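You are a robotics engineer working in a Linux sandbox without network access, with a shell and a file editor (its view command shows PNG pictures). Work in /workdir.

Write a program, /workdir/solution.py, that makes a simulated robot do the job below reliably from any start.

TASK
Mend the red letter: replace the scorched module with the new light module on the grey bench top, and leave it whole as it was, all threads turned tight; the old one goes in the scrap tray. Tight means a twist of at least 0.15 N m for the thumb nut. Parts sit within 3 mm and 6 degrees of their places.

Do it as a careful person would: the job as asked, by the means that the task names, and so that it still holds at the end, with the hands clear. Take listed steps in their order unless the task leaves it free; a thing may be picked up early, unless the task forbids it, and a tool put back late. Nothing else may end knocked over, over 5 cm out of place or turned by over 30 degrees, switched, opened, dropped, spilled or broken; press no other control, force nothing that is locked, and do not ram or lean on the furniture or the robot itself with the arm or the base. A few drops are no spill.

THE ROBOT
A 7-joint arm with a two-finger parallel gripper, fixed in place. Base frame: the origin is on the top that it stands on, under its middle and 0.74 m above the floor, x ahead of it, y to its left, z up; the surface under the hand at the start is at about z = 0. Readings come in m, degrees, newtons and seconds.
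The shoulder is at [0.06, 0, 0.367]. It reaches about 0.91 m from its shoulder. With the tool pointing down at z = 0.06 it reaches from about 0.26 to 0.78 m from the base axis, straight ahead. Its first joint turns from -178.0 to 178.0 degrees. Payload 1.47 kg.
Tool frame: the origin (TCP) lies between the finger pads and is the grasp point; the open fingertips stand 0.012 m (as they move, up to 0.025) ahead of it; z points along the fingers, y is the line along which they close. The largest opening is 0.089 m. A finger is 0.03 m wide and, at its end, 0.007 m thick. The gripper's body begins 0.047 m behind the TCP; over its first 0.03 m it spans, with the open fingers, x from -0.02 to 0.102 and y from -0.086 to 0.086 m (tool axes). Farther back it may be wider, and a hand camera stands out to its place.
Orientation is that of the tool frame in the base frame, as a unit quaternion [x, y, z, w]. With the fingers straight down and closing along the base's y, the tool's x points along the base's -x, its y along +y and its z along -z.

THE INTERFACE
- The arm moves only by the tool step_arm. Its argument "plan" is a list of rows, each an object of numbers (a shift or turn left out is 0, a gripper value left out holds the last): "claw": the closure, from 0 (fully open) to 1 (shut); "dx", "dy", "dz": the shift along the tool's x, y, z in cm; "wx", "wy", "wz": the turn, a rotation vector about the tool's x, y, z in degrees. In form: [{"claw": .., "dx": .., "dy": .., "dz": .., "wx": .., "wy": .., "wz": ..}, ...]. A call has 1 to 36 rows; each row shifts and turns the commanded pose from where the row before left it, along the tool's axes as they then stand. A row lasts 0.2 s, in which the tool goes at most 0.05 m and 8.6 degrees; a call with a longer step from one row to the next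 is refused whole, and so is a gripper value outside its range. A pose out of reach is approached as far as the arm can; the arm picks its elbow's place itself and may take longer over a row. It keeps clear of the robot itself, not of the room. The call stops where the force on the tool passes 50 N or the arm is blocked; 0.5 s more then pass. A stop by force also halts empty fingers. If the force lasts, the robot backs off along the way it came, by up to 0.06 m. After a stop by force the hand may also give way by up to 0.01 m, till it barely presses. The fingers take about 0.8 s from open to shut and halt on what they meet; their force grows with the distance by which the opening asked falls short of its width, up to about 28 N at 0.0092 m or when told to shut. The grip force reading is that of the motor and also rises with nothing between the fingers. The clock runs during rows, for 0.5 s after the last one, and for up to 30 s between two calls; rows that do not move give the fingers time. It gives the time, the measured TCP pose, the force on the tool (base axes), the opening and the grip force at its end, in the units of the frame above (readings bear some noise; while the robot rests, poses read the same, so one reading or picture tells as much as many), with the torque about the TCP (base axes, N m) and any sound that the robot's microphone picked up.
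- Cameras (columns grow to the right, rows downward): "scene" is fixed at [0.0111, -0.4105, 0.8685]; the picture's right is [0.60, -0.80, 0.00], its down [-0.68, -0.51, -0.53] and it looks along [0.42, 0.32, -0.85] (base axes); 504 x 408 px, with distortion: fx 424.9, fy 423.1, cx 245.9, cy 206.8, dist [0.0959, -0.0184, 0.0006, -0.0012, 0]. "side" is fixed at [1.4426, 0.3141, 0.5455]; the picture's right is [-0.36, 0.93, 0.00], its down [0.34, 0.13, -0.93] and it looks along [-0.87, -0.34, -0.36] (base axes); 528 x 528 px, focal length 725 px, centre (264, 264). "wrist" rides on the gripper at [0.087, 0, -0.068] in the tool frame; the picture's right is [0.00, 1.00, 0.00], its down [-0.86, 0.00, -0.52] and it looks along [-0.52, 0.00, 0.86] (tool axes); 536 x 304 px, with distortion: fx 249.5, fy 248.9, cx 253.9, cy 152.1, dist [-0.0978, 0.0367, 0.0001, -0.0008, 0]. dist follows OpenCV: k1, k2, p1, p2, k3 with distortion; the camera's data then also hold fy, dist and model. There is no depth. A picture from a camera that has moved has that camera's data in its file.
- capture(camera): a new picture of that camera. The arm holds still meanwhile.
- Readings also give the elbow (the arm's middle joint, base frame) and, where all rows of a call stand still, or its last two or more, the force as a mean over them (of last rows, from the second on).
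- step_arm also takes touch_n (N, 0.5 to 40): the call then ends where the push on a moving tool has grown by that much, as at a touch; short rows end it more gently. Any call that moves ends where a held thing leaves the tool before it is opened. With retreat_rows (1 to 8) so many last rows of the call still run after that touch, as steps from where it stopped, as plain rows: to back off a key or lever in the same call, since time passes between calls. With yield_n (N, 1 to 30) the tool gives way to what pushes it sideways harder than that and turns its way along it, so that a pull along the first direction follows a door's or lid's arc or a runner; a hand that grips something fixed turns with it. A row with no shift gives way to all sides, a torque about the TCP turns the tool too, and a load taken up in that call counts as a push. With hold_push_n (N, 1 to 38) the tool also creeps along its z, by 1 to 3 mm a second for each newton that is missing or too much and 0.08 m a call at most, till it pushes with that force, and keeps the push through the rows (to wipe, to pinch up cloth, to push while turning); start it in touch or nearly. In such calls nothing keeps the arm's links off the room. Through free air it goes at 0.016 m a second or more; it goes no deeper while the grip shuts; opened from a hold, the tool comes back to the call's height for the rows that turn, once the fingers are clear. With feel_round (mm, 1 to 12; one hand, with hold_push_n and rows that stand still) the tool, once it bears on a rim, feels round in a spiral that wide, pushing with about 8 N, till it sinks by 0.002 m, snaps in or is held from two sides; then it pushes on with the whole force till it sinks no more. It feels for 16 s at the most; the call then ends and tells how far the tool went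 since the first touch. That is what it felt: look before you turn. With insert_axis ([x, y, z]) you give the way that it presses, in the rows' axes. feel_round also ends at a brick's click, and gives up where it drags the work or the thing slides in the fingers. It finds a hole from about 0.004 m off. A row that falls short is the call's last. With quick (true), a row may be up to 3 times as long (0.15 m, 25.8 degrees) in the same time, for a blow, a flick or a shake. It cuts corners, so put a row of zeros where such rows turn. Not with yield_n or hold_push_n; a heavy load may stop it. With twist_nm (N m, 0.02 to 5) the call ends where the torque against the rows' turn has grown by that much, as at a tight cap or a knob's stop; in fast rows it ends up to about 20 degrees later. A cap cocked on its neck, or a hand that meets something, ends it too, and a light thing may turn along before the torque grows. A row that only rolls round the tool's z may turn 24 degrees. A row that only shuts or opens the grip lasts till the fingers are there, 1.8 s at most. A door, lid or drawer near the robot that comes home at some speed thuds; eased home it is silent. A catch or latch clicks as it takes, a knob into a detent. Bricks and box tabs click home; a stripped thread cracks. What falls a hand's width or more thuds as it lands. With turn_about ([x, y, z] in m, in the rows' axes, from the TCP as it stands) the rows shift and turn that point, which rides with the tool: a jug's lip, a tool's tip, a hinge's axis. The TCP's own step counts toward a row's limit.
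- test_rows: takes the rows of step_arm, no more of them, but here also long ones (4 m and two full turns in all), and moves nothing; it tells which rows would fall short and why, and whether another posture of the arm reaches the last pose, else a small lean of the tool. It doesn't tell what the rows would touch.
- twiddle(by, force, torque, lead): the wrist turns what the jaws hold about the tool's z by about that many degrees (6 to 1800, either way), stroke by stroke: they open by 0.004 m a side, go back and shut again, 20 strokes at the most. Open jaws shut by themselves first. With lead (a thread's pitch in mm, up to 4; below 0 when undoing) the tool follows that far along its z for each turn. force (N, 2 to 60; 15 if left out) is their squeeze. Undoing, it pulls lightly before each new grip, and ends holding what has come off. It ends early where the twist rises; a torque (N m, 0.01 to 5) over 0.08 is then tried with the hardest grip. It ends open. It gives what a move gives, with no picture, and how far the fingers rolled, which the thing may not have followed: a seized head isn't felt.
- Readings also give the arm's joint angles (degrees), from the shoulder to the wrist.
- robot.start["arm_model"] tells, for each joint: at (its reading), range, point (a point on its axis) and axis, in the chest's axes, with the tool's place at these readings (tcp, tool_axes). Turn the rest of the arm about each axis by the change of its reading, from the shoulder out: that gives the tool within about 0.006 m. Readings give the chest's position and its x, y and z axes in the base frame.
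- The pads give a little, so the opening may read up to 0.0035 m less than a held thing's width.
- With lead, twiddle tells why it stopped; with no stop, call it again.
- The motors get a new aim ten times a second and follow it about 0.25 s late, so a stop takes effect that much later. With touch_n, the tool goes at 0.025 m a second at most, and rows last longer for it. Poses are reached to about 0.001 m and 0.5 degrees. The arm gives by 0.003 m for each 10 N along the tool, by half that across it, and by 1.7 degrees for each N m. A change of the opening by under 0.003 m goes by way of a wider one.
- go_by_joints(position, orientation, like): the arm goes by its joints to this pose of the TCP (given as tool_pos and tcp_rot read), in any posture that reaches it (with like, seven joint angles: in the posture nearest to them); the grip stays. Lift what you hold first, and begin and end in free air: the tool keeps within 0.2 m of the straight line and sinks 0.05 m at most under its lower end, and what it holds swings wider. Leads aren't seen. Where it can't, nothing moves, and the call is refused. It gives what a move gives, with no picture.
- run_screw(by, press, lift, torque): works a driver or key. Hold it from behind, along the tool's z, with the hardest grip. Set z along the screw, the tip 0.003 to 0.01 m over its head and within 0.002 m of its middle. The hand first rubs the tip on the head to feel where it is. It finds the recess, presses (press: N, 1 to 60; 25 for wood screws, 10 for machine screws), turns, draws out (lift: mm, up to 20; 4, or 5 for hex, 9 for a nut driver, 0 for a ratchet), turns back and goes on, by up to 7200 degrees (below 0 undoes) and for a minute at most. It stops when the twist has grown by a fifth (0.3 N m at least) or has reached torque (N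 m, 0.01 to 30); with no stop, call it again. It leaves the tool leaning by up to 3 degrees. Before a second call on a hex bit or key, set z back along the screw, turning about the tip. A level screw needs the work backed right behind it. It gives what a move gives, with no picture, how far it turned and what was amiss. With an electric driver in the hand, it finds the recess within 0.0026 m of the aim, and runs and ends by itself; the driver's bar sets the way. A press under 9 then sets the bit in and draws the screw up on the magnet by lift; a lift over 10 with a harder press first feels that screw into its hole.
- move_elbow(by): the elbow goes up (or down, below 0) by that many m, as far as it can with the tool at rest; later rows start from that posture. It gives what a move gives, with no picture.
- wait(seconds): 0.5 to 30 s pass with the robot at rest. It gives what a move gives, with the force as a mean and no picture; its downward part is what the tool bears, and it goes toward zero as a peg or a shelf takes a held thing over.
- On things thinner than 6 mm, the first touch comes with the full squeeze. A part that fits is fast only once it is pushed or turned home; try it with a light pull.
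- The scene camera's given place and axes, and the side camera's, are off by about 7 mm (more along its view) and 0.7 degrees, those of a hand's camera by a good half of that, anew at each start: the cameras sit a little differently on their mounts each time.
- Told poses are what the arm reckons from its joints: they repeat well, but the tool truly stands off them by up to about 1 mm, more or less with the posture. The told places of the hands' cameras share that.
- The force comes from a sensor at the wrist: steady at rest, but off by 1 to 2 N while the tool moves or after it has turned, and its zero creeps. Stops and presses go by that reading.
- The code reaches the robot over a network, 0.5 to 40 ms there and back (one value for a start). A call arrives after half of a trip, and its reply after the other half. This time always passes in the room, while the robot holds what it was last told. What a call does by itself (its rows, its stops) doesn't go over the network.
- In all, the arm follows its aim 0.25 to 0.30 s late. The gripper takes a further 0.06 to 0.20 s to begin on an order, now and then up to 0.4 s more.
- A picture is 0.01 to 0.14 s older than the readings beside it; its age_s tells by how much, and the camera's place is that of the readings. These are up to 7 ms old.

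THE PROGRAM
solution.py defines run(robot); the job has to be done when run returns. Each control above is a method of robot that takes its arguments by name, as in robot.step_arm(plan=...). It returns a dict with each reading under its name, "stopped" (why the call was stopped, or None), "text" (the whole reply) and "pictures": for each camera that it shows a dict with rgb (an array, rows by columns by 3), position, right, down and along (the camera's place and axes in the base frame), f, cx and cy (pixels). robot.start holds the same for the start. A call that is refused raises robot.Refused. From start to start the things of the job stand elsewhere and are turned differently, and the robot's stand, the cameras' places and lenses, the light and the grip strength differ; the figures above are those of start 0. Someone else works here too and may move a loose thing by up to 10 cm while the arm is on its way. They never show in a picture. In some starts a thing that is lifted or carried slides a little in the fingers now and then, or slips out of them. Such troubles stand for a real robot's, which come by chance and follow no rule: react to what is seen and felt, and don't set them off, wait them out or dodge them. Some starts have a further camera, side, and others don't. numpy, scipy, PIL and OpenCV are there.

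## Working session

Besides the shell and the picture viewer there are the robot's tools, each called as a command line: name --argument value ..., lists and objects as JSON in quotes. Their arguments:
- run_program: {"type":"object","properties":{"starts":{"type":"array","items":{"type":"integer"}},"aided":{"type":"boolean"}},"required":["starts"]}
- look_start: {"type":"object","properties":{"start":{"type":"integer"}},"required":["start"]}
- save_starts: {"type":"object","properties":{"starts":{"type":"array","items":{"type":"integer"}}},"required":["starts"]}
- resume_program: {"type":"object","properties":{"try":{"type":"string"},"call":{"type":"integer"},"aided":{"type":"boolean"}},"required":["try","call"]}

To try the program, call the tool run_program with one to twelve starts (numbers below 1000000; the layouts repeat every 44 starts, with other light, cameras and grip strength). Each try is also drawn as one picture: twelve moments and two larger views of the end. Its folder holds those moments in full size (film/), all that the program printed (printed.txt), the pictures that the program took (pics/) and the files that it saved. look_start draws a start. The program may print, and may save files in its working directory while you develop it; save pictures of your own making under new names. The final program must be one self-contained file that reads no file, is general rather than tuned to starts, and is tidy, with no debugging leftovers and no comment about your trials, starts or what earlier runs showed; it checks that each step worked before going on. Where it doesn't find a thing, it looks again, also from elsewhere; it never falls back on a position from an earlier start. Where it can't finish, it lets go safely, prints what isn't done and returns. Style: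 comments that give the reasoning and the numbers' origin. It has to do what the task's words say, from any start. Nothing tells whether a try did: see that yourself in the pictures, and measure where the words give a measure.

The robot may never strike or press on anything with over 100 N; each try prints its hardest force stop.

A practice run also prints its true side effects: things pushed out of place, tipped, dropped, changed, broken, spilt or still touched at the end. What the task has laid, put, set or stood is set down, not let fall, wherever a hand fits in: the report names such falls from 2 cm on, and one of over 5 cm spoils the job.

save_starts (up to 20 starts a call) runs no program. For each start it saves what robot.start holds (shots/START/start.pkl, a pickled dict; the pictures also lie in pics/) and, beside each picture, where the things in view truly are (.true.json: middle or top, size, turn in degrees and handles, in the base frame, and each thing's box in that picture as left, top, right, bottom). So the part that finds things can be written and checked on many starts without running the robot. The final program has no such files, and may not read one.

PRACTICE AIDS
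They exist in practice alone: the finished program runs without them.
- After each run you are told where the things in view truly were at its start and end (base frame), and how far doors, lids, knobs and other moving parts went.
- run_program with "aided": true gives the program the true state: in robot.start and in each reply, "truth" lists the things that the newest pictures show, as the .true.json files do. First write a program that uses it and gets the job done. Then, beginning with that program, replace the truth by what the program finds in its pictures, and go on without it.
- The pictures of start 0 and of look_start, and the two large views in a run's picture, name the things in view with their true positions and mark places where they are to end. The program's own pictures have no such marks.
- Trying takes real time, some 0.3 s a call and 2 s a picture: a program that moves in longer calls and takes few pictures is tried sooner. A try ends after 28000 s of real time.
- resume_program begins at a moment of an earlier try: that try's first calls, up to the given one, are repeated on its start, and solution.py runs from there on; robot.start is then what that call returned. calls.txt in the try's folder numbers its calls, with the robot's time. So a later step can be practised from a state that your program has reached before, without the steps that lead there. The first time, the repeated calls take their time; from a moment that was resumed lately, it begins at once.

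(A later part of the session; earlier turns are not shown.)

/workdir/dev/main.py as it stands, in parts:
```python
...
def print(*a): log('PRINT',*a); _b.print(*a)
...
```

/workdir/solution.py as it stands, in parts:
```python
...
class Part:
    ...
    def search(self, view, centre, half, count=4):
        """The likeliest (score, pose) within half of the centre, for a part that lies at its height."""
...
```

View /tmp/sheet_047_start64020.png

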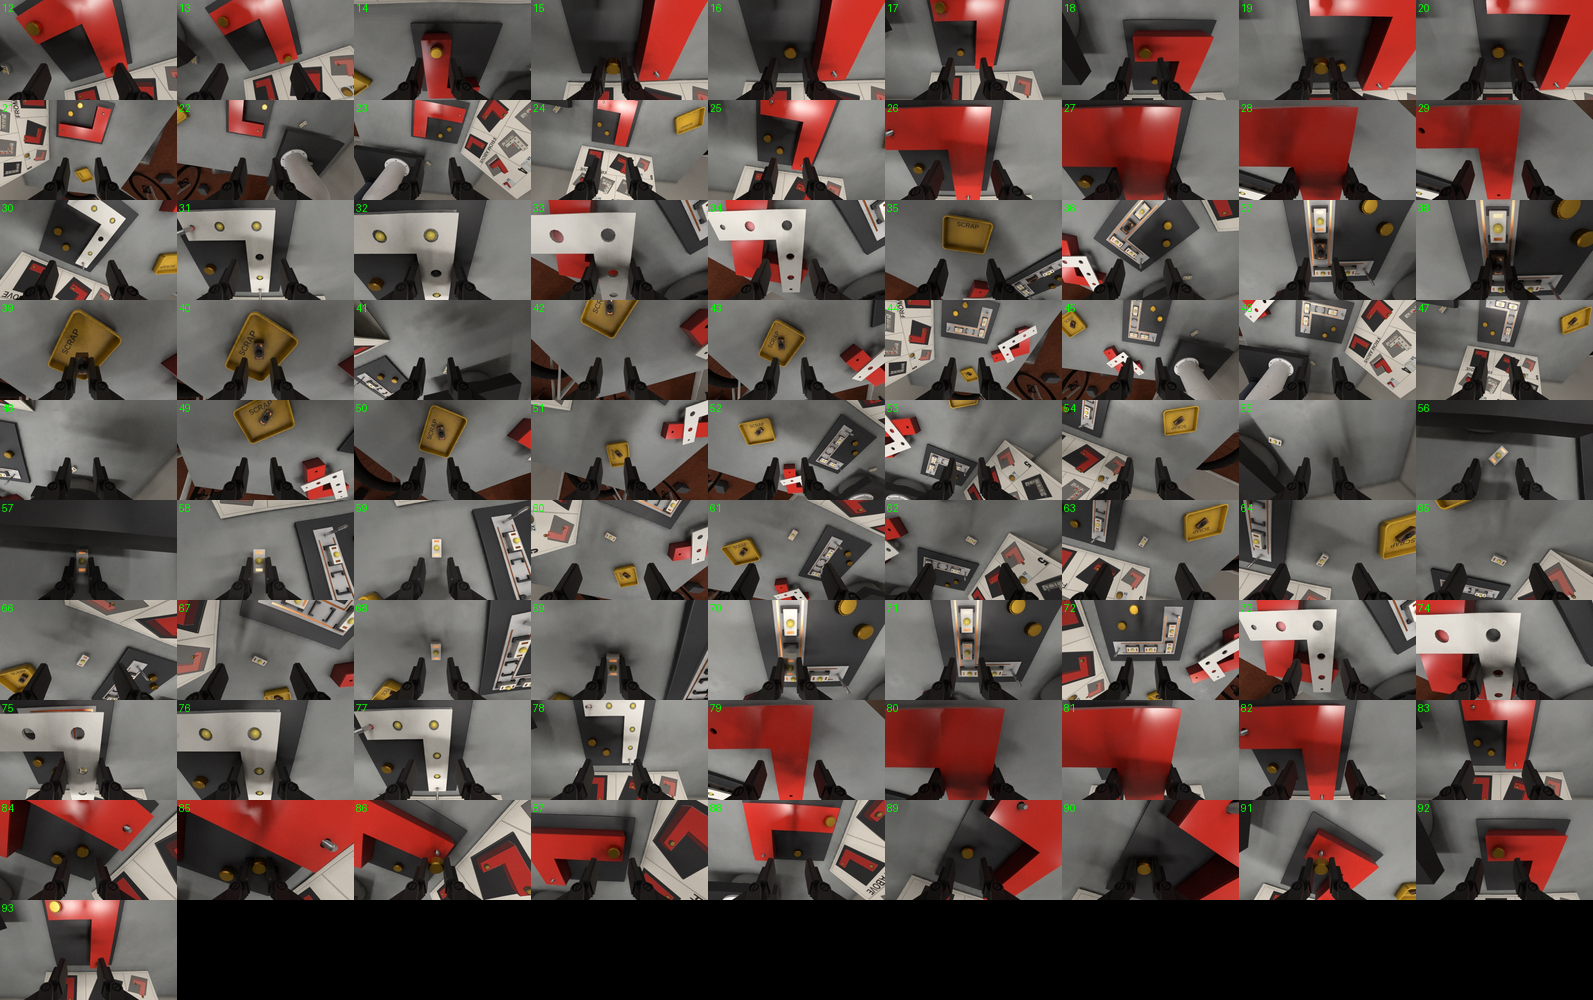

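View /tmp/sheet_047_start62017.png

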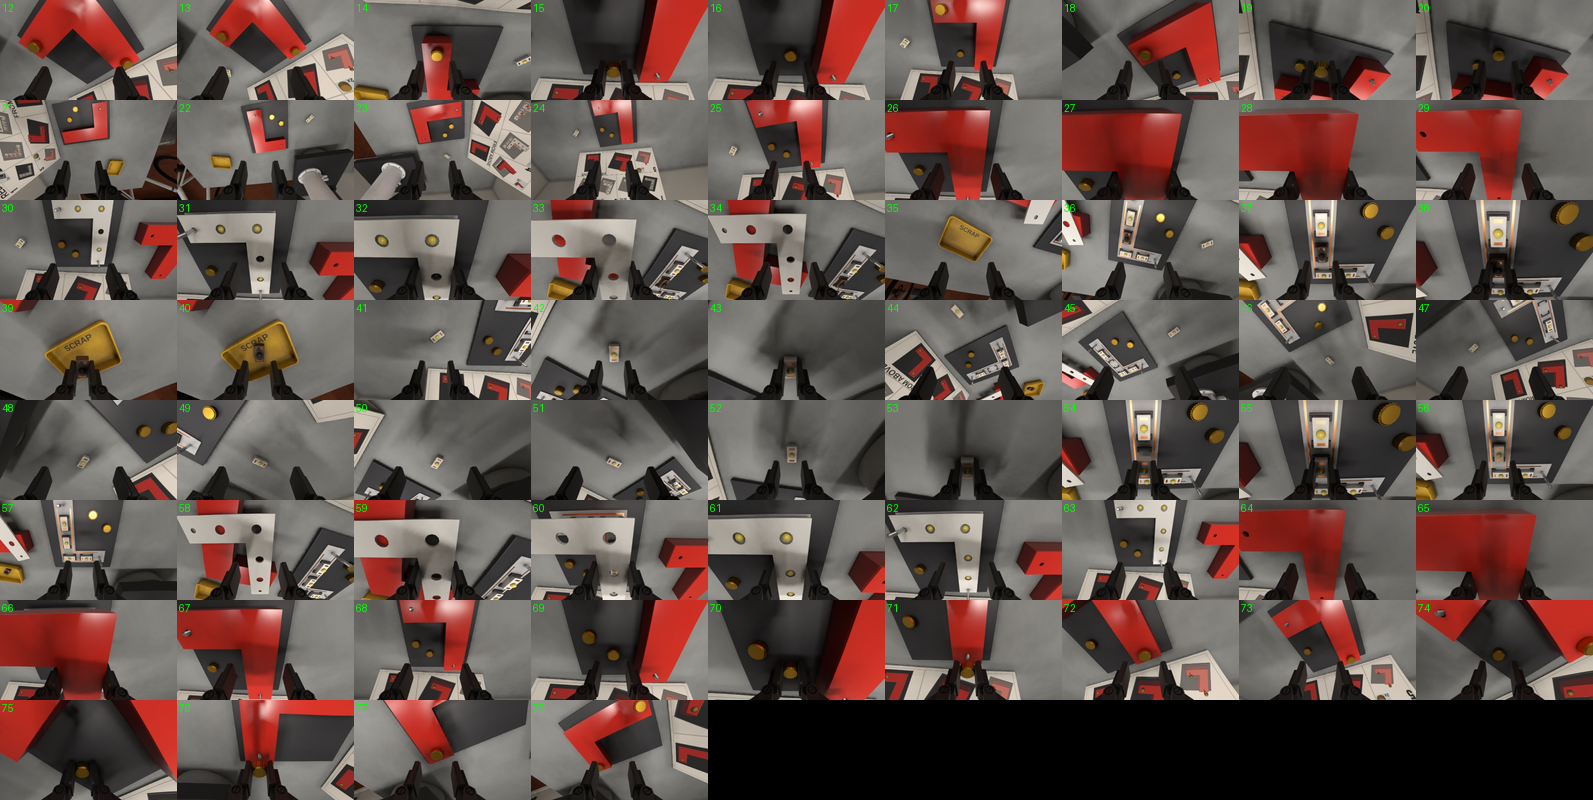

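View /tmp/sheet_047_start69030.png

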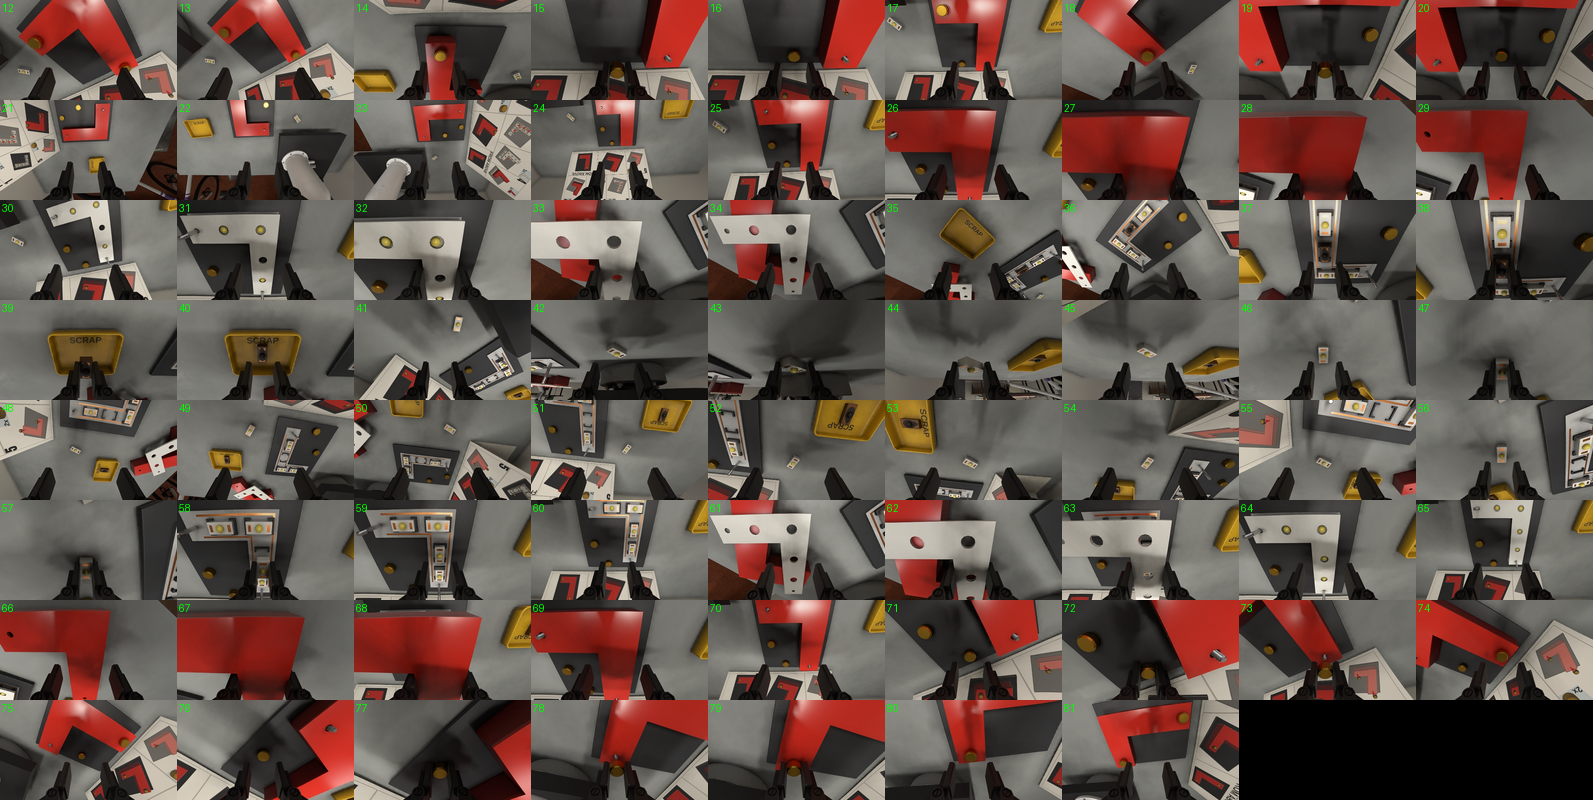

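View /tmp/sheet_047_start72038.png

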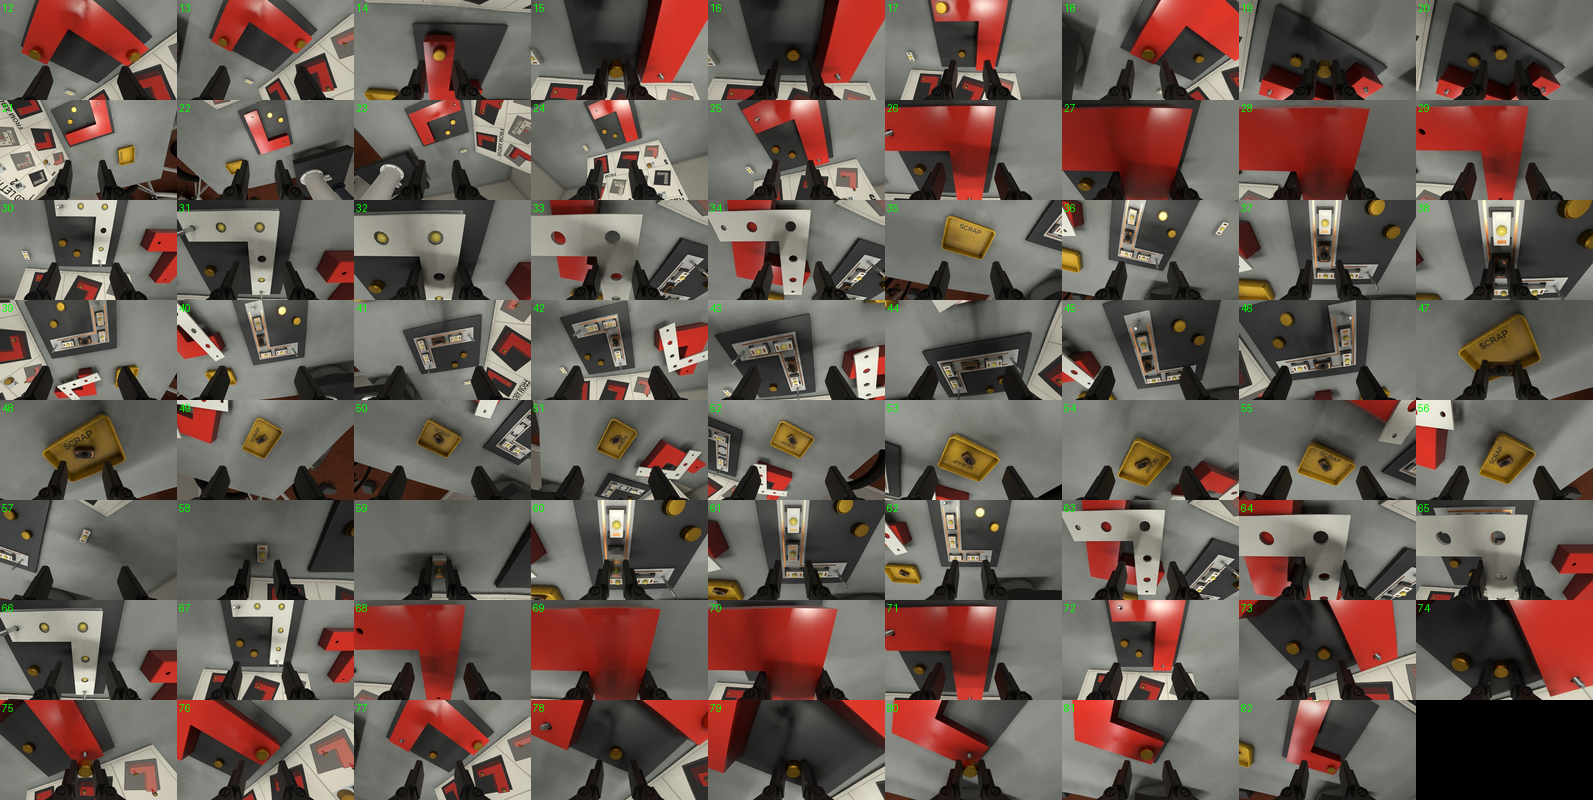

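```bash
cd /workdir; cat src/i_job.py
```

```text
# ---------------------------------------------------------------- the job

# The nut is bored out over its first 3 mm, so it rides on the stud's end at this height.
# From there it takes 6 turns of 1 mm pitch to reach the shell.
NUT_LEAD_IN, PITCH = 0.003, 0.001
NUT_FREE = STUD_TOP - NUT_LEAD_IN
THREAD = 360 * (NUT_FREE - SHELL_TOP) / PITCH
# The gap at which the fingers roll round a nut without touching it.
NUT_CLEAR = NUT_WIDTH + 0.008
# Twists: one that a free nut doesn't take; the 0.15 N m asked, with the 0.03 by which a reading may be off;
# and the one aimed for, at which a weak grip slips.
STIFF, TIGHT, AMPLE = 0.1, 0.18, 0.24
# Free places on the plaque, clear of the fingers that grip shell and plate.
NUT_RESTS = ((0.065, 0.085), (0.065, 0.025), (0.025, 0.060), (0.025, 0.100))
# The plate is parked across the crook of the shell, where the fingertips have room to pass it.
# Its centre of mass then lies 0.02 within its supports.
ACROSS_SHELL = flat(-0.0114, -0.0466, SHELL_HEIGHT, -165)
# The task allows 3 mm and 6 degrees; a little is kept back for the error of measuring.
SEAT_SHIFT, SEAT_TURN = 0.0026, 5
ATTEMPTS = 6


def roll_rows(angle, per_row=ROW_ROLL):
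    count = max(1, int(np.ceil(abs(angle) / per_row)))
    return [{"wz": float(angle / count)} for _ in range(count)]


class Job:
    def __init__(self, robot):
        self.scene = Scene()
        self.arm = Arm(robot, self.scene.room)
        self.eyes = Eyes(self.arm, self.scene)
        self.hand = Hand(self.arm, self.eyes, self.scene)
        self.letter, self.cradle = self.scene.letter, None
        self.sweeps = (180, 120, 60, 30)

    def steps(self):
        scene = self.scene
        return [("find the letter", self.eyes.survey),
                ("take off the first thumb nut", partial(self.take_off_nut, scene.nuts[0])),
                ("take off the second thumb nut", partial(self.take_off_nut, scene.nuts[1])),
                ("take off the shell", self.take_off_shell),
                ("take off the reflector plate", self.take_off_plate),
                ("put the scorched module in the scrap tray", self.scrap_old_module),
                ("fit the new module", self.fit_new_module),
                ("put back the reflector plate", self.put_back_plate),
                ("put back the shell", self.put_back_shell),
                ("screw the first thumb nut tight", partial(self.put_back_nut, scene.nuts[0], STUDS[0])),
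                ("screw the second thumb nut tight", partial(self.put_back_nut, scene.nuts[1], STUDS[1])),
                ("check the finished letter", self.check_letter)]

    # ------------------------------------------------------------ moving a thing, whatever befalls it

    def transfer(self, thing, base, put):
        """Pick the thing up and call put, until that tells that it lies on the base as it should."""
        for _ in range(ATTEMPTS):
            try:
                if self.fetch(thing) and put():
                    return
                if self.hand.thing is thing:
                    # Either it or the base isn't where it is thought to be: begin afresh with an empty hand.
                    self.put_aside(thing)
                    self.eyes.find_again(base)
            except Lost:
                # A slip is noticed up to a second late, by when the tool may have gone on by 0.2.
                back = change(self.arm.pose, self.arm.before)[0]
                thing.pose = changed(thing.pose, back * 0.1 / max(norm(back), 0.2))
                self.hand.let_go()
                self.eyes.find_loose(thing)
            except OutOfReach:
                if not self.on_stud(thing):
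                    raise
                # The arm has less room than foreseen: leave the nut on its stud, and go on with shorter strokes.
                self.sweeps = self.sweeps[1:] or self.sweeps
                self.hand.let_go()
                thing.hand_to(self.letter)
        raise Trouble(f"the {thing.part.name} couldn't be brought to its place")

    def fetch(self, thing):
        """Get the thing into the hand, upright and in its proper grip; tells whether that worked."""
        for _ in range(ATTEMPTS):
            if self.on_stud(thing):
                if self.unscrew(thing):
                    return True
                continue
            try:
                if tilt_of(thing.pose) < (2 if thing.part.small else max(LEANS)):
                    if self.hand.pick(thing, GRIPS[thing.part], TOO_TIGHT / 2 if thing.part.small else TOO_TIGHT):
                        return True
                    continue
            except OutOfReach:
                pass
            if not thing.part.small:
                raise Trouble(f"the {thing.part.name} lies where it can't be gripped")
            scrap = thing.part is SCORCHED_MODULE
            if self.hand.pick(thing, leaning_grips(thing, not scrap)):
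                if scrap:
                    return True
                self.put_aside(thing)
        return False

    def put_aside(self, thing):
        """Set the held thing on the bare bench, with room for the fingers beside it; tells whether it is upright."""
        for margin in (0.07, 0.03) if thing.part.small else (0.04, 0.022):
            try:
                if self.hand.set_down(None, self.places_aside(thing, margin)):
                    return thing.upright
            except OutOfReach:
                if self.hand.thing is not thing:
                    raise
        raise OutOfReach(f"the arm reaches no free place for the {thing.part.name}")

    def places_aside(self, thing, margin):
        outline, yaws = thing.part.shape.points, range(-180, 180, 30)
        if thing.part is RED_SHELL:
            outline = np.vstack([outline, apply(ACROSS_SHELL, PLATE.points)])
        if not thing.part.small:
            return self.scene.free_places(thing, outline, yaws, margin)
        # A small thing is set down as upright as the hand can lean; it topples the rest of the way.
        held = min((down(0, 0, 0, 0) @ turn(y=lean) @ thing.seat for lean in LEANS), key=tilt_of)
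        return [Place(spot.seat @ turn(z=yaw) @ self.resting(thing, held), spot.cost)
                for spot in self.scene.free_places(thing, outline, [0], margin)[:6] for yaw in yaws]

    @staticmethod
    def resting(thing, pose):
        """The same attitude, with the thing's middle over the origin and its lowest corner on the ground."""
        return shift(*-apply(pose, thing.part.middle)[:2], -apply(pose, thing.part.corners)[:, 2].min()) @ pose

    def seat(self, thing, seats, above, mouth):
        """Put the held thing into one of its seats on the letter; tells whether it then sits right."""
        place = self.hand.bring(self.letter, [Place(seat) for seat in seats], above)
        if place is None or not self.hand.insert(place.seat, mouth, 0.002):
            return False
        self.hand.release(self.letter, self.letter.pose @ place.seat)
        return self.sits(thing, place.seat)

    def sits(self, thing, seat):
        """Whether the thing lies in that seat. If it seems not to, the letter may have crept unseen: look first."""
        def close():
            step, rotation = change(thing.seat, seat)
            return norm(step) < SEAT_SHIFT and (thing.part is THUMB_NUT or norm(rotation) < SEAT_TURN)

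        if not close():
            pose = thing.pose
            self.eyes.sight_letter()
            thing.pose = pose
        return close()

    # ------------------------------------------------------------ the thumb nuts

    def on_stud(self, thing):
        """A level nut is either on a stud or 0.0145 from it at least; a tilted one may lean on it from nearer."""
        seat = inv(self.letter.pose) @ thing.pose
        return (thing.part is THUMB_NUT and tilt_of(seat) < 45 and SHELL_TOP - 0.003 < seat[2, 3] < STUD_TOP + 0.002
                and min(apart(seat, shift(*stud)) for stud in STUDS) < (0.007 if thing.upright else 0.004))

    def new_grip(self, angle, lower=0.0):
        """Let go of the nut, roll back by that angle and grip it again, that much lower."""
        lowering = [{"dz": float(100 * lower)}] if lower > 0.001 else []
        self.arm.roll([opening(NUT_CLEAR), *lowering, *roll_rows(angle), opening(0)])
        if self.arm.gap < NUT_WIDTH - 0.005:
            raise Lost("the thumb nut fell off its stud")

    def unscrew(self, nut):
        """Turn a nut off its stud and hold it just above; tells whether it could be gripped.

        The first stroke is a half one: gripped anew across it, the nut is centred both ways.
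        """
        nut.pose = flat(*nut.pose[:3, 3], yaw_of(nut.pose))
        grip = self.hand.grasp(nut, [upright_grip(0, 0, NUT_TIPS, roll, NUT_WIDTH, cost, -sweep)
                                     for roll, sweep, cost in strokes(self.sweeps)])
        if grip is None:
            return False
        angle, to_go = grip.sweep / 2, 360 * (NUT_FREE - nut.pose[2, 3]) / PITCH
        while to_go > -1.2 * THREAD:
            # The hand rises after the nut, never before it, so that it presses the loose plaque down.
            rise = PITCH * np.clip(to_go, 0, -angle) / 360
            self.arm.roll([*roll_rows(angle), {"dz": float(-100 * rise)}])
            nut.pose, to_go = raised(nut.pose, rise), to_go + angle
            if to_go < -120 and self.hand.draws_free((0, 0, 2 * NUT_LEAD_IN), 0.001):
                nut.pose = self.arm.pose @ inv(grip.pose)
                self.hand.take_over(nut)
                return True
            self.new_grip(-angle)
            angle = grip.sweep
        raise Trouble("the thumb nut doesn't come off")

    def screw_down(self, sweep):
        """Turn the held nut down its stud; tells whether it went all the way and is tight."""
        angle, turned = sweep / 2, 0
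        slid = self.hand.thing.seat[2, 3] - GRIPS[THUMB_NUT][0].pose[2, 3]
        while turned < 2 * THREAD:
            sink, first = PITCH * np.clip(THREAD - turned, 0, angle) / 360, yaw_of(self.arm.pose)
            # A stop comes late, so the last turn is made slowly and stops sooner.
            per_row, limit = (ROW_ROLL, 1.5 * STIFF) if turned < THREAD - 400 else (10, STIFF)
            stiff = self.arm.roll([{"dz": float(100 * sink)}, *roll_rows(angle, per_row)], twist_nm=limit)
            if stiff:
                angle = wrap(first - yaw_of(self.arm.pose) - 90) + 90
            self.new_grip(-angle, slid)
            angle, turned, slid = sweep, turned + angle, 0
            if stiff:
                # Tight well before its thread ends, it is cocked and must not be forced.
                home = turned > THREAD - 540
                twist, rolled = self.wring(AMPLE if home else TIGHT, min(sweep, 45))
                if twist > TIGHT:
                    return home
                self.new_grip(-rolled)
                turned += rolled
        return False

    def wring(self, enough, angle):
        """Roll on until the nut takes that twist, by that angle at most, and let go. Gives the twist, and the roll.

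        The reading's zero moves with the roll, by 0.1 or more, and after a stop the wrist springs back.
        So this goes by small steps, reads at rest, and takes off what is still read with the fingers open.
        """
        twist, rolled = 0, 0
        while twist <= enough and rolled < angle:
            self.arm.roll(roll_rows(3))
            twist, rolled = max(twist, self.arm.twist), rolled + 3
        self.arm.roll([opening(NUT_CLEAR)])
        return twist - self.arm.twist, rolled

    def take_off_nut(self, nut):
        def put():
            rests = [flat(x, y, PLAQUE_TOP, yaw) for x, y in NUT_RESTS for yaw in range(0, 360, 45)]
            free = [Place(rest) for rest in rests if all(
                apart(self.letter.pose @ rest, other.pose) > 0.05 for other in self.scene.nuts if other is not nut)]
            return self.hand.set_down(self.letter, free) and nut.upright

        self.eyes.sight_letter()
        self.transfer(nut, self.letter, put)

    def put_back_nut(self, nut, stud):
        def put():
            place = self.hand.bring(self.letter, [Place(flat(*stud, NUT_FREE, roll), cost, sweep)
                                                  for roll, sweep, cost in strokes(self.sweeps)], 0.025)
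            if place is None or not self.hand.insert(place.seat, NUT_LEAD_IN, NUT_LEAD_IN / 2):
                return False
            tight = self.screw_down(place.sweep)
            seat = shift(*stud, SHELL_TOP if tight else NUT_FREE)
            self.hand.release(self.letter, self.letter.pose @ seat)
            return self.sits(nut, seat) and tight

        self.eyes.sight_letter()
        self.transfer(nut, self.letter, put)

    # ------------------------------------------------------------ shell, plate and modules

    def take_off_shell(self):
        self.eyes.take_overview()
        self.eyes.sight_letter()
        self.eyes.map_bench()
        self.transfer(self.scene.shell, None, partial(self.put_aside, self.scene.shell))

    def take_off_plate(self):
        plate, shell = self.scene.plate, self.scene.shell
        self.eyes.sight_letter()
        self.transfer(plate, shell, lambda: self.hand.set_down(shell, [Place(ACROSS_SHELL)]) and plate.upright)

    def find_scorched(self):
        view = self.eyes.sight_letter()
        top = lifted(np.vstack([oblong(0.03, 0.014), oblong(0.012, 0.014)]), MODULE_HEIGHT)
        shades = [np.median(view.colours(view.project(apply(module.pose, top)))) for module in self.scene.modules]
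        if min(shades) > 0.6 * np.median(shades):
            raise Trouble("no module looks scorched")
        old = self.scene.modules[np.argmin(shades)]
        old.part, self.cradle = SCORCHED_MODULE, old.seat
        return old

    def scrap_old_module(self):
        def in_tray():
            x, y, z = apply(inv(tray.pose) @ old.pose, old.part.middle)
            return abs(x) < TRAY_LENGTH / 2 - TRAY_FLOOR and abs(y) < TRAY_WIDTH / 2 - TRAY_FLOOR and z < TRAY_HEIGHT

        def put():
            places = [Place(flat(0, 0, TRAY_FLOOR, yaw) @ self.resting(old, old.pose)) for yaw in range(0, 360, 30)]
            return self.hand.set_down(tray, places) and in_tray()

        tray = self.scene.tray
        self.eyes.find_on_bench(tray)
        old = self.find_scorched()
        try:
            self.transfer(old, tray, put)
        except OutOfReach:
            # Where it has slipped into a corner of the tray, the fingers have no room, and no need.
            if not (self.hand.empty and in_tray()):
                raise

    def fit_new_module(self):
        module, seats = self.scene.new_module, [self.cradle, self.cradle @ turn(z=180)]
        self.eyes.find_on_bench(module)
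        self.transfer(module, self.letter, partial(self.seat, module, seats, 0.025, CRADLE_TOP - BOARD_TOP))

    def put_back_plate(self):
        plate, mouth = self.scene.plate, STUD_TOP - PLATE_SEAT
        self.eyes.sight_letter()
        self.transfer(plate, self.letter, partial(self.seat, plate, [shift(z=PLATE_SEAT)], mouth + SAG, mouth))

    def put_back_shell(self):
        # The studs meet the holes in its top when it is 0.014 over the plaque.
        shell, above = self.scene.shell, STUD_TOP - PLAQUE_TOP + SAG
        self.eyes.sight_letter()
        self.transfer(shell, self.letter, partial(self.seat, shell, [shift(z=PLAQUE_TOP)], above, 0.014))

    def check_letter(self):
        view, shell = self.eyes.sight_letter(), self.scene.shell
        if not self.eyes.confirm(view, shell) or apart(shell.pose, self.letter.pose) > 0.003:
            raise Trouble("the shell isn't seen in its place")
        for stud in STUDS:
            # Where a lamp is mirrored in its top, only the rim keeps its colour.
            rim = apply(self.letter.pose, lifted(circle(*stud, NUT_FACE_RADIUS), SHELL_TOP + NUT_HEIGHT))
            if view.shows(rim).all() and yellowness(view.colours(view.project(rim))).max() < 0.3:
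                raise Trouble("a thumb nut isn't seen on its stud")

    def give_up(self):
        """Leave nothing in the hand: what it holds goes on the bench, or else on what is under it."""
        with suppress(Trouble, self.arm.robot.Refused):
            if not self.hand.empty and not self.on_stud(self.hand.thing):
                self.put_aside(self.hand.thing)
        self.hand.let_go()


def run(robot):
    job = Job(robot)
    steps = job.steps()
    for done, (_, step) in enumerate(steps):
        try:
            step()
        except (Trouble, robot.Refused) as trouble:
            print(f"Stopped, because {trouble}. Not done: {'; '.join(name for name, _ in steps[done:])}.")
            try:
                job.give_up()
            except (Trouble, robot.Refused) as further:
                print(f"The hand couldn't be drawn back, because {further}.")
            return
    print("The letter is mended.")
```

View /tmp/sheet_047_start66028.png

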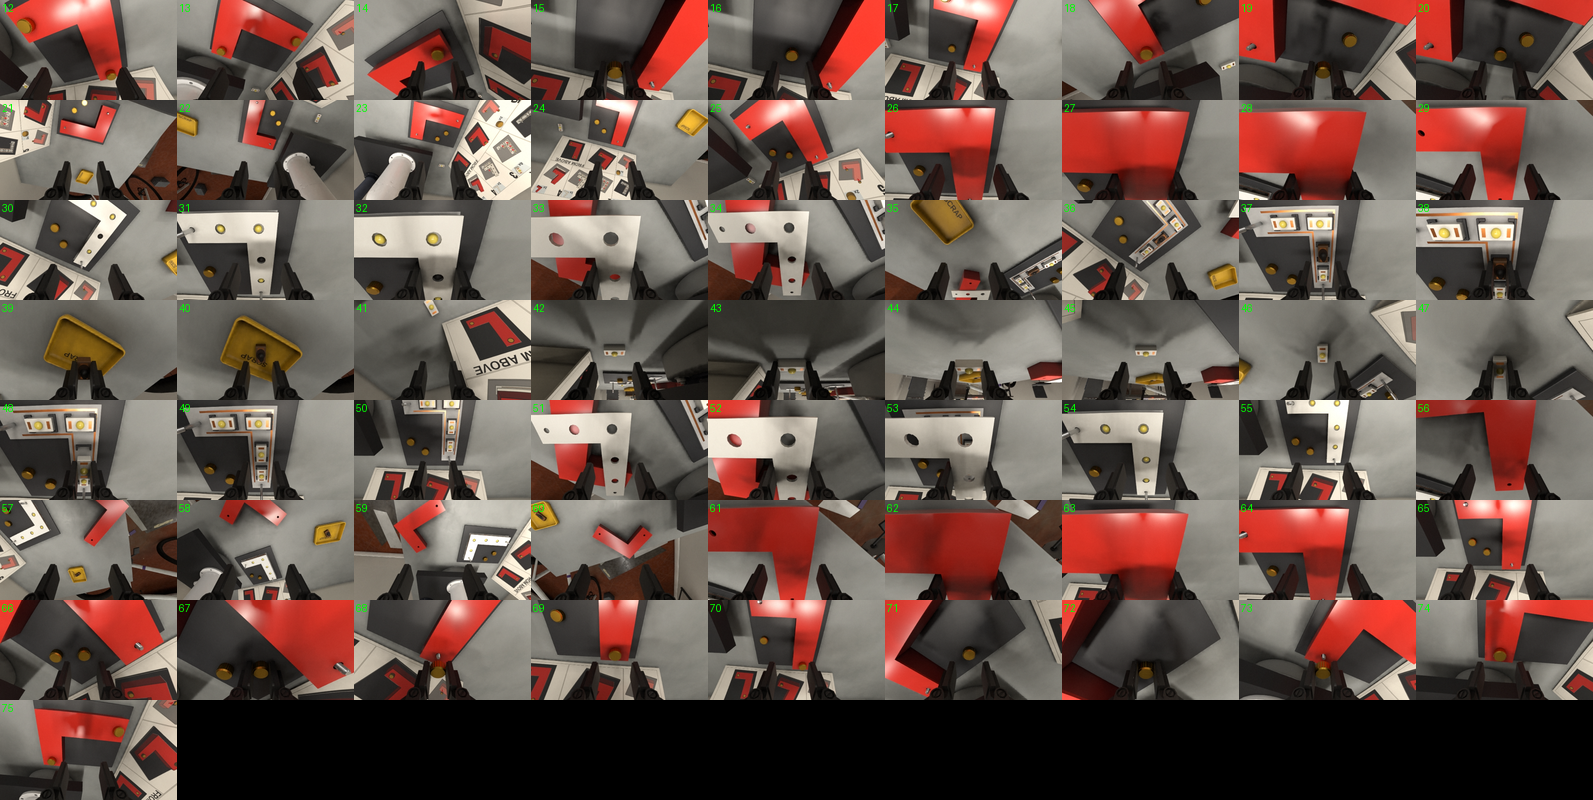

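View /tmp/sheet_047_start65011.png

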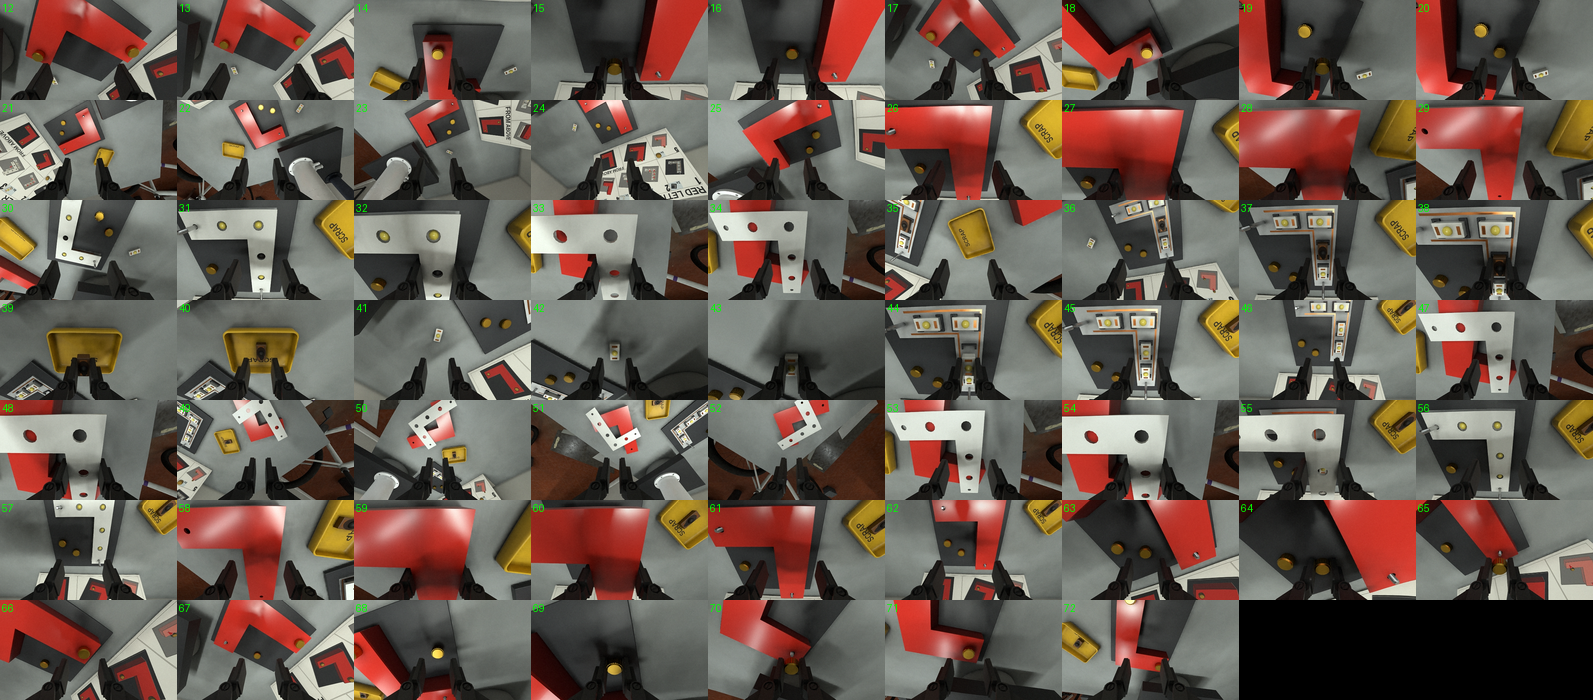

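View /tmp/sheet_047_start71005.png

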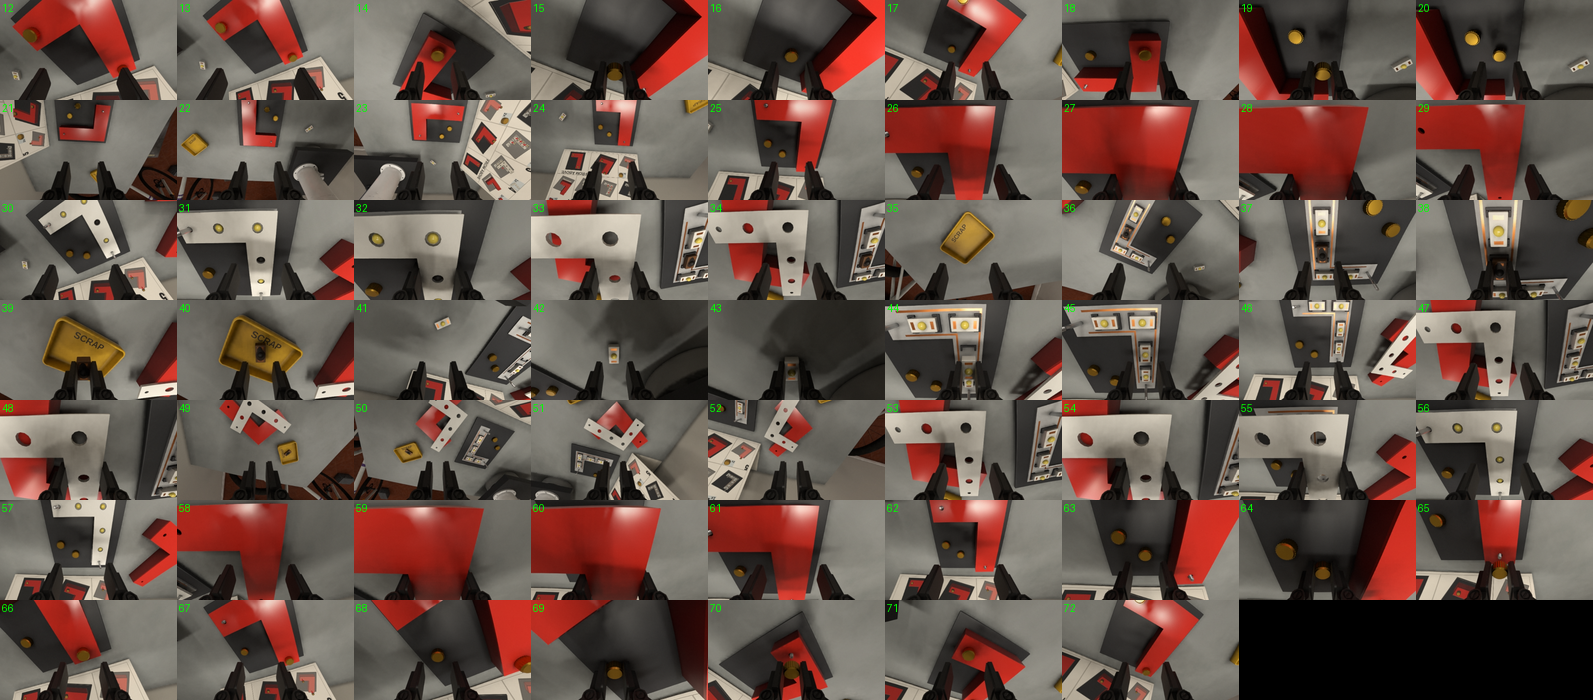

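View /tmp/sheet_047_start61003.png

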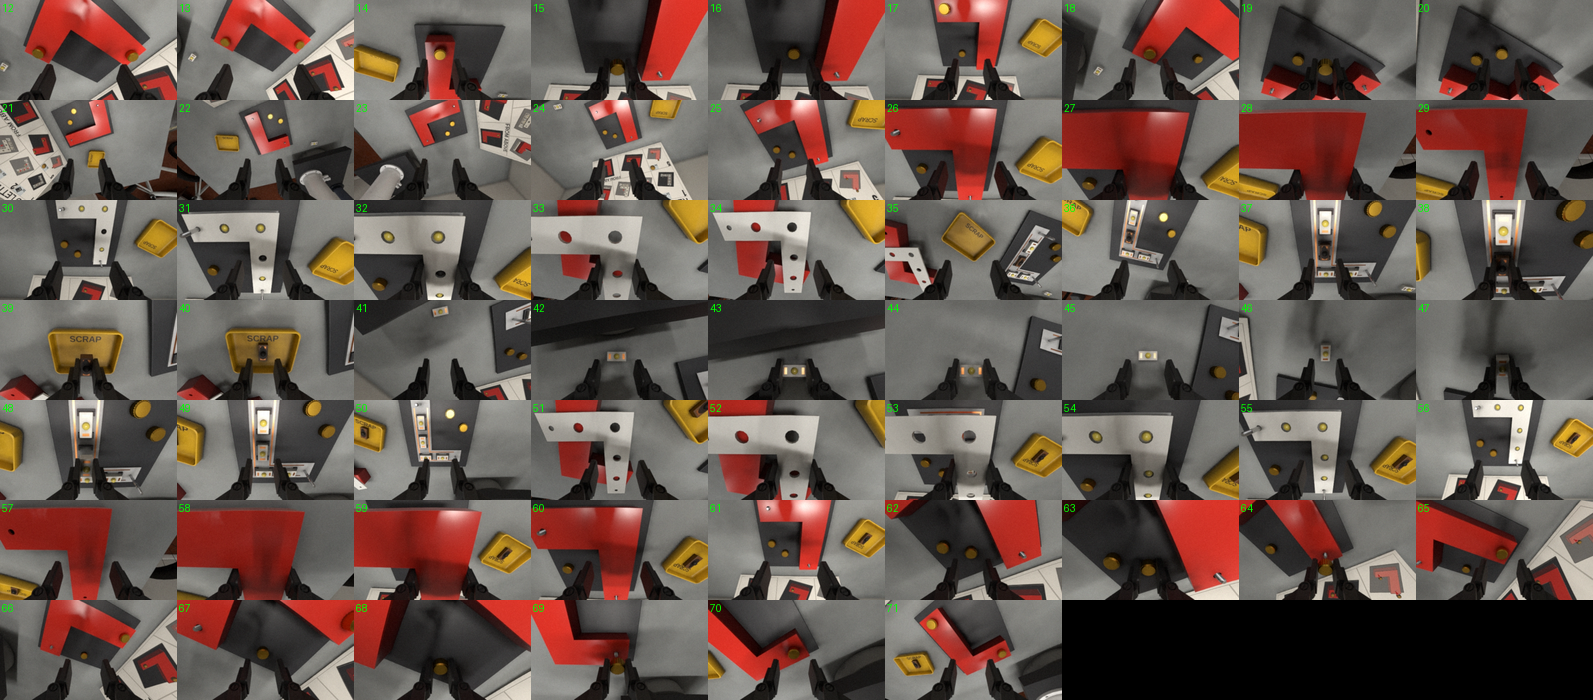

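View /tmp/sheet_047_start70013.png

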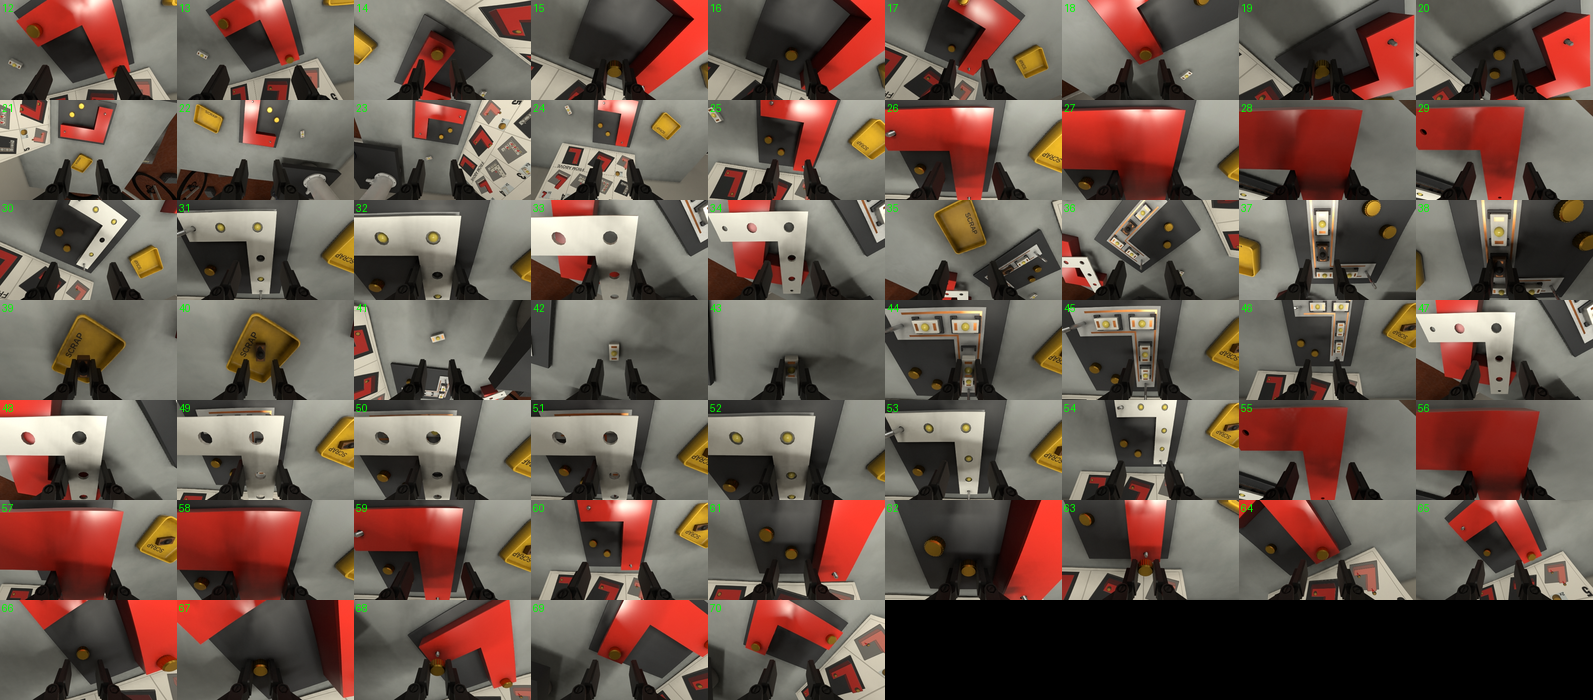

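```bash
cd /workdir; cmp solution.py runs/047_start61003/solution.py && echo same; grep -nEi "open\(|truth|pickle|imwrite|\.save\(|debug|trial|earlier run|start [0-9]|TODO|print\(" solution.py; sed -n 1,40p solution.py; python - <<'E'
import glob,re,collections
c=collections.Counter()
for d in glob.glob('/workdir/runs/*_start*'):
    m=re.search(r'(\d+)_start(\d+)',d)
    if int(m[1])>=38: c[int(m[2])%44]+=1
order=sorted(range(44),key=lambda l:c[l])
print([(l,c[l]) for l in order])
print([next(s for s in range(73000+1000*i,74000+1000*i) if s%44==l) for i,l in enumerate(order[:12])])
E
```

```text
same
2228:            print(f"Stopped, because {trouble}. Not done: {'; '.join(name for name, _ in steps[done:])}.")
2232:                print(f"The hand couldn't be drawn back, because {further}.")
2234:    print("The letter is mended.")
"""Mend the red letter.

The leaflet gives the stack, from the bottom: plaque with two studs, four light
modules in cradles, reflector plate, red shell, two thumb nuts. The program
takes it down to the modules, swaps the scorched one and builds it up again.

Lengths are in m, angles in degrees. A pose is a 4 x 4 matrix in the base frame.
"""
from collections import namedtuple
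from contextlib import suppress
from functools import partial

import cv2
import numpy as np
from scipy import ndimage, optimize
from scipy.spatial.transform import Rotation


class Trouble(Exception):
    """A step that can't be finished."""


class Lost(Trouble):
    """The thing that was held has left the fingers."""


class OutOfReach(Trouble):
    """The arm can't make the move that was asked."""


# ---------------------------------------------------------------- poses

def shift(x=0.0, y=0.0, z=0.0):
    pose = np.eye(4)
    pose[:3, 3] = x, y, z
    return pose


def turn(x=0.0, y=0.0, z=0.0):
    """The turn by a rotation vector."""
[(34, 0), (36, 0), (40, 0), (42, 0), (43, 0), (1, 1), (3, 1), (4, 1), (5, 1), (6, 1), (7, 1), (8, 1), (11, 1), (12, 1), (13, 1), (16, 1), (17, 1), (18, 1), (20, 1), (26, 1), (29, 1), (32, 1), (37, 1), (39, 1), (0, 2), (2, 2), (9, 2), (10, 2), (14, 2), (15, 2), (19, 2), (21, 2), (23, 2), (25, 2), (27, 2), (30, 2), (31, 2), (35, 2), (38, 2), (41, 2), (22, 3), (28, 3), (33, 3), (24, 4)]
[73030, 74000, 75016, 76030, 77043, 78013, 79027, 80040, 81009, 82022, 83035, 84004]
```

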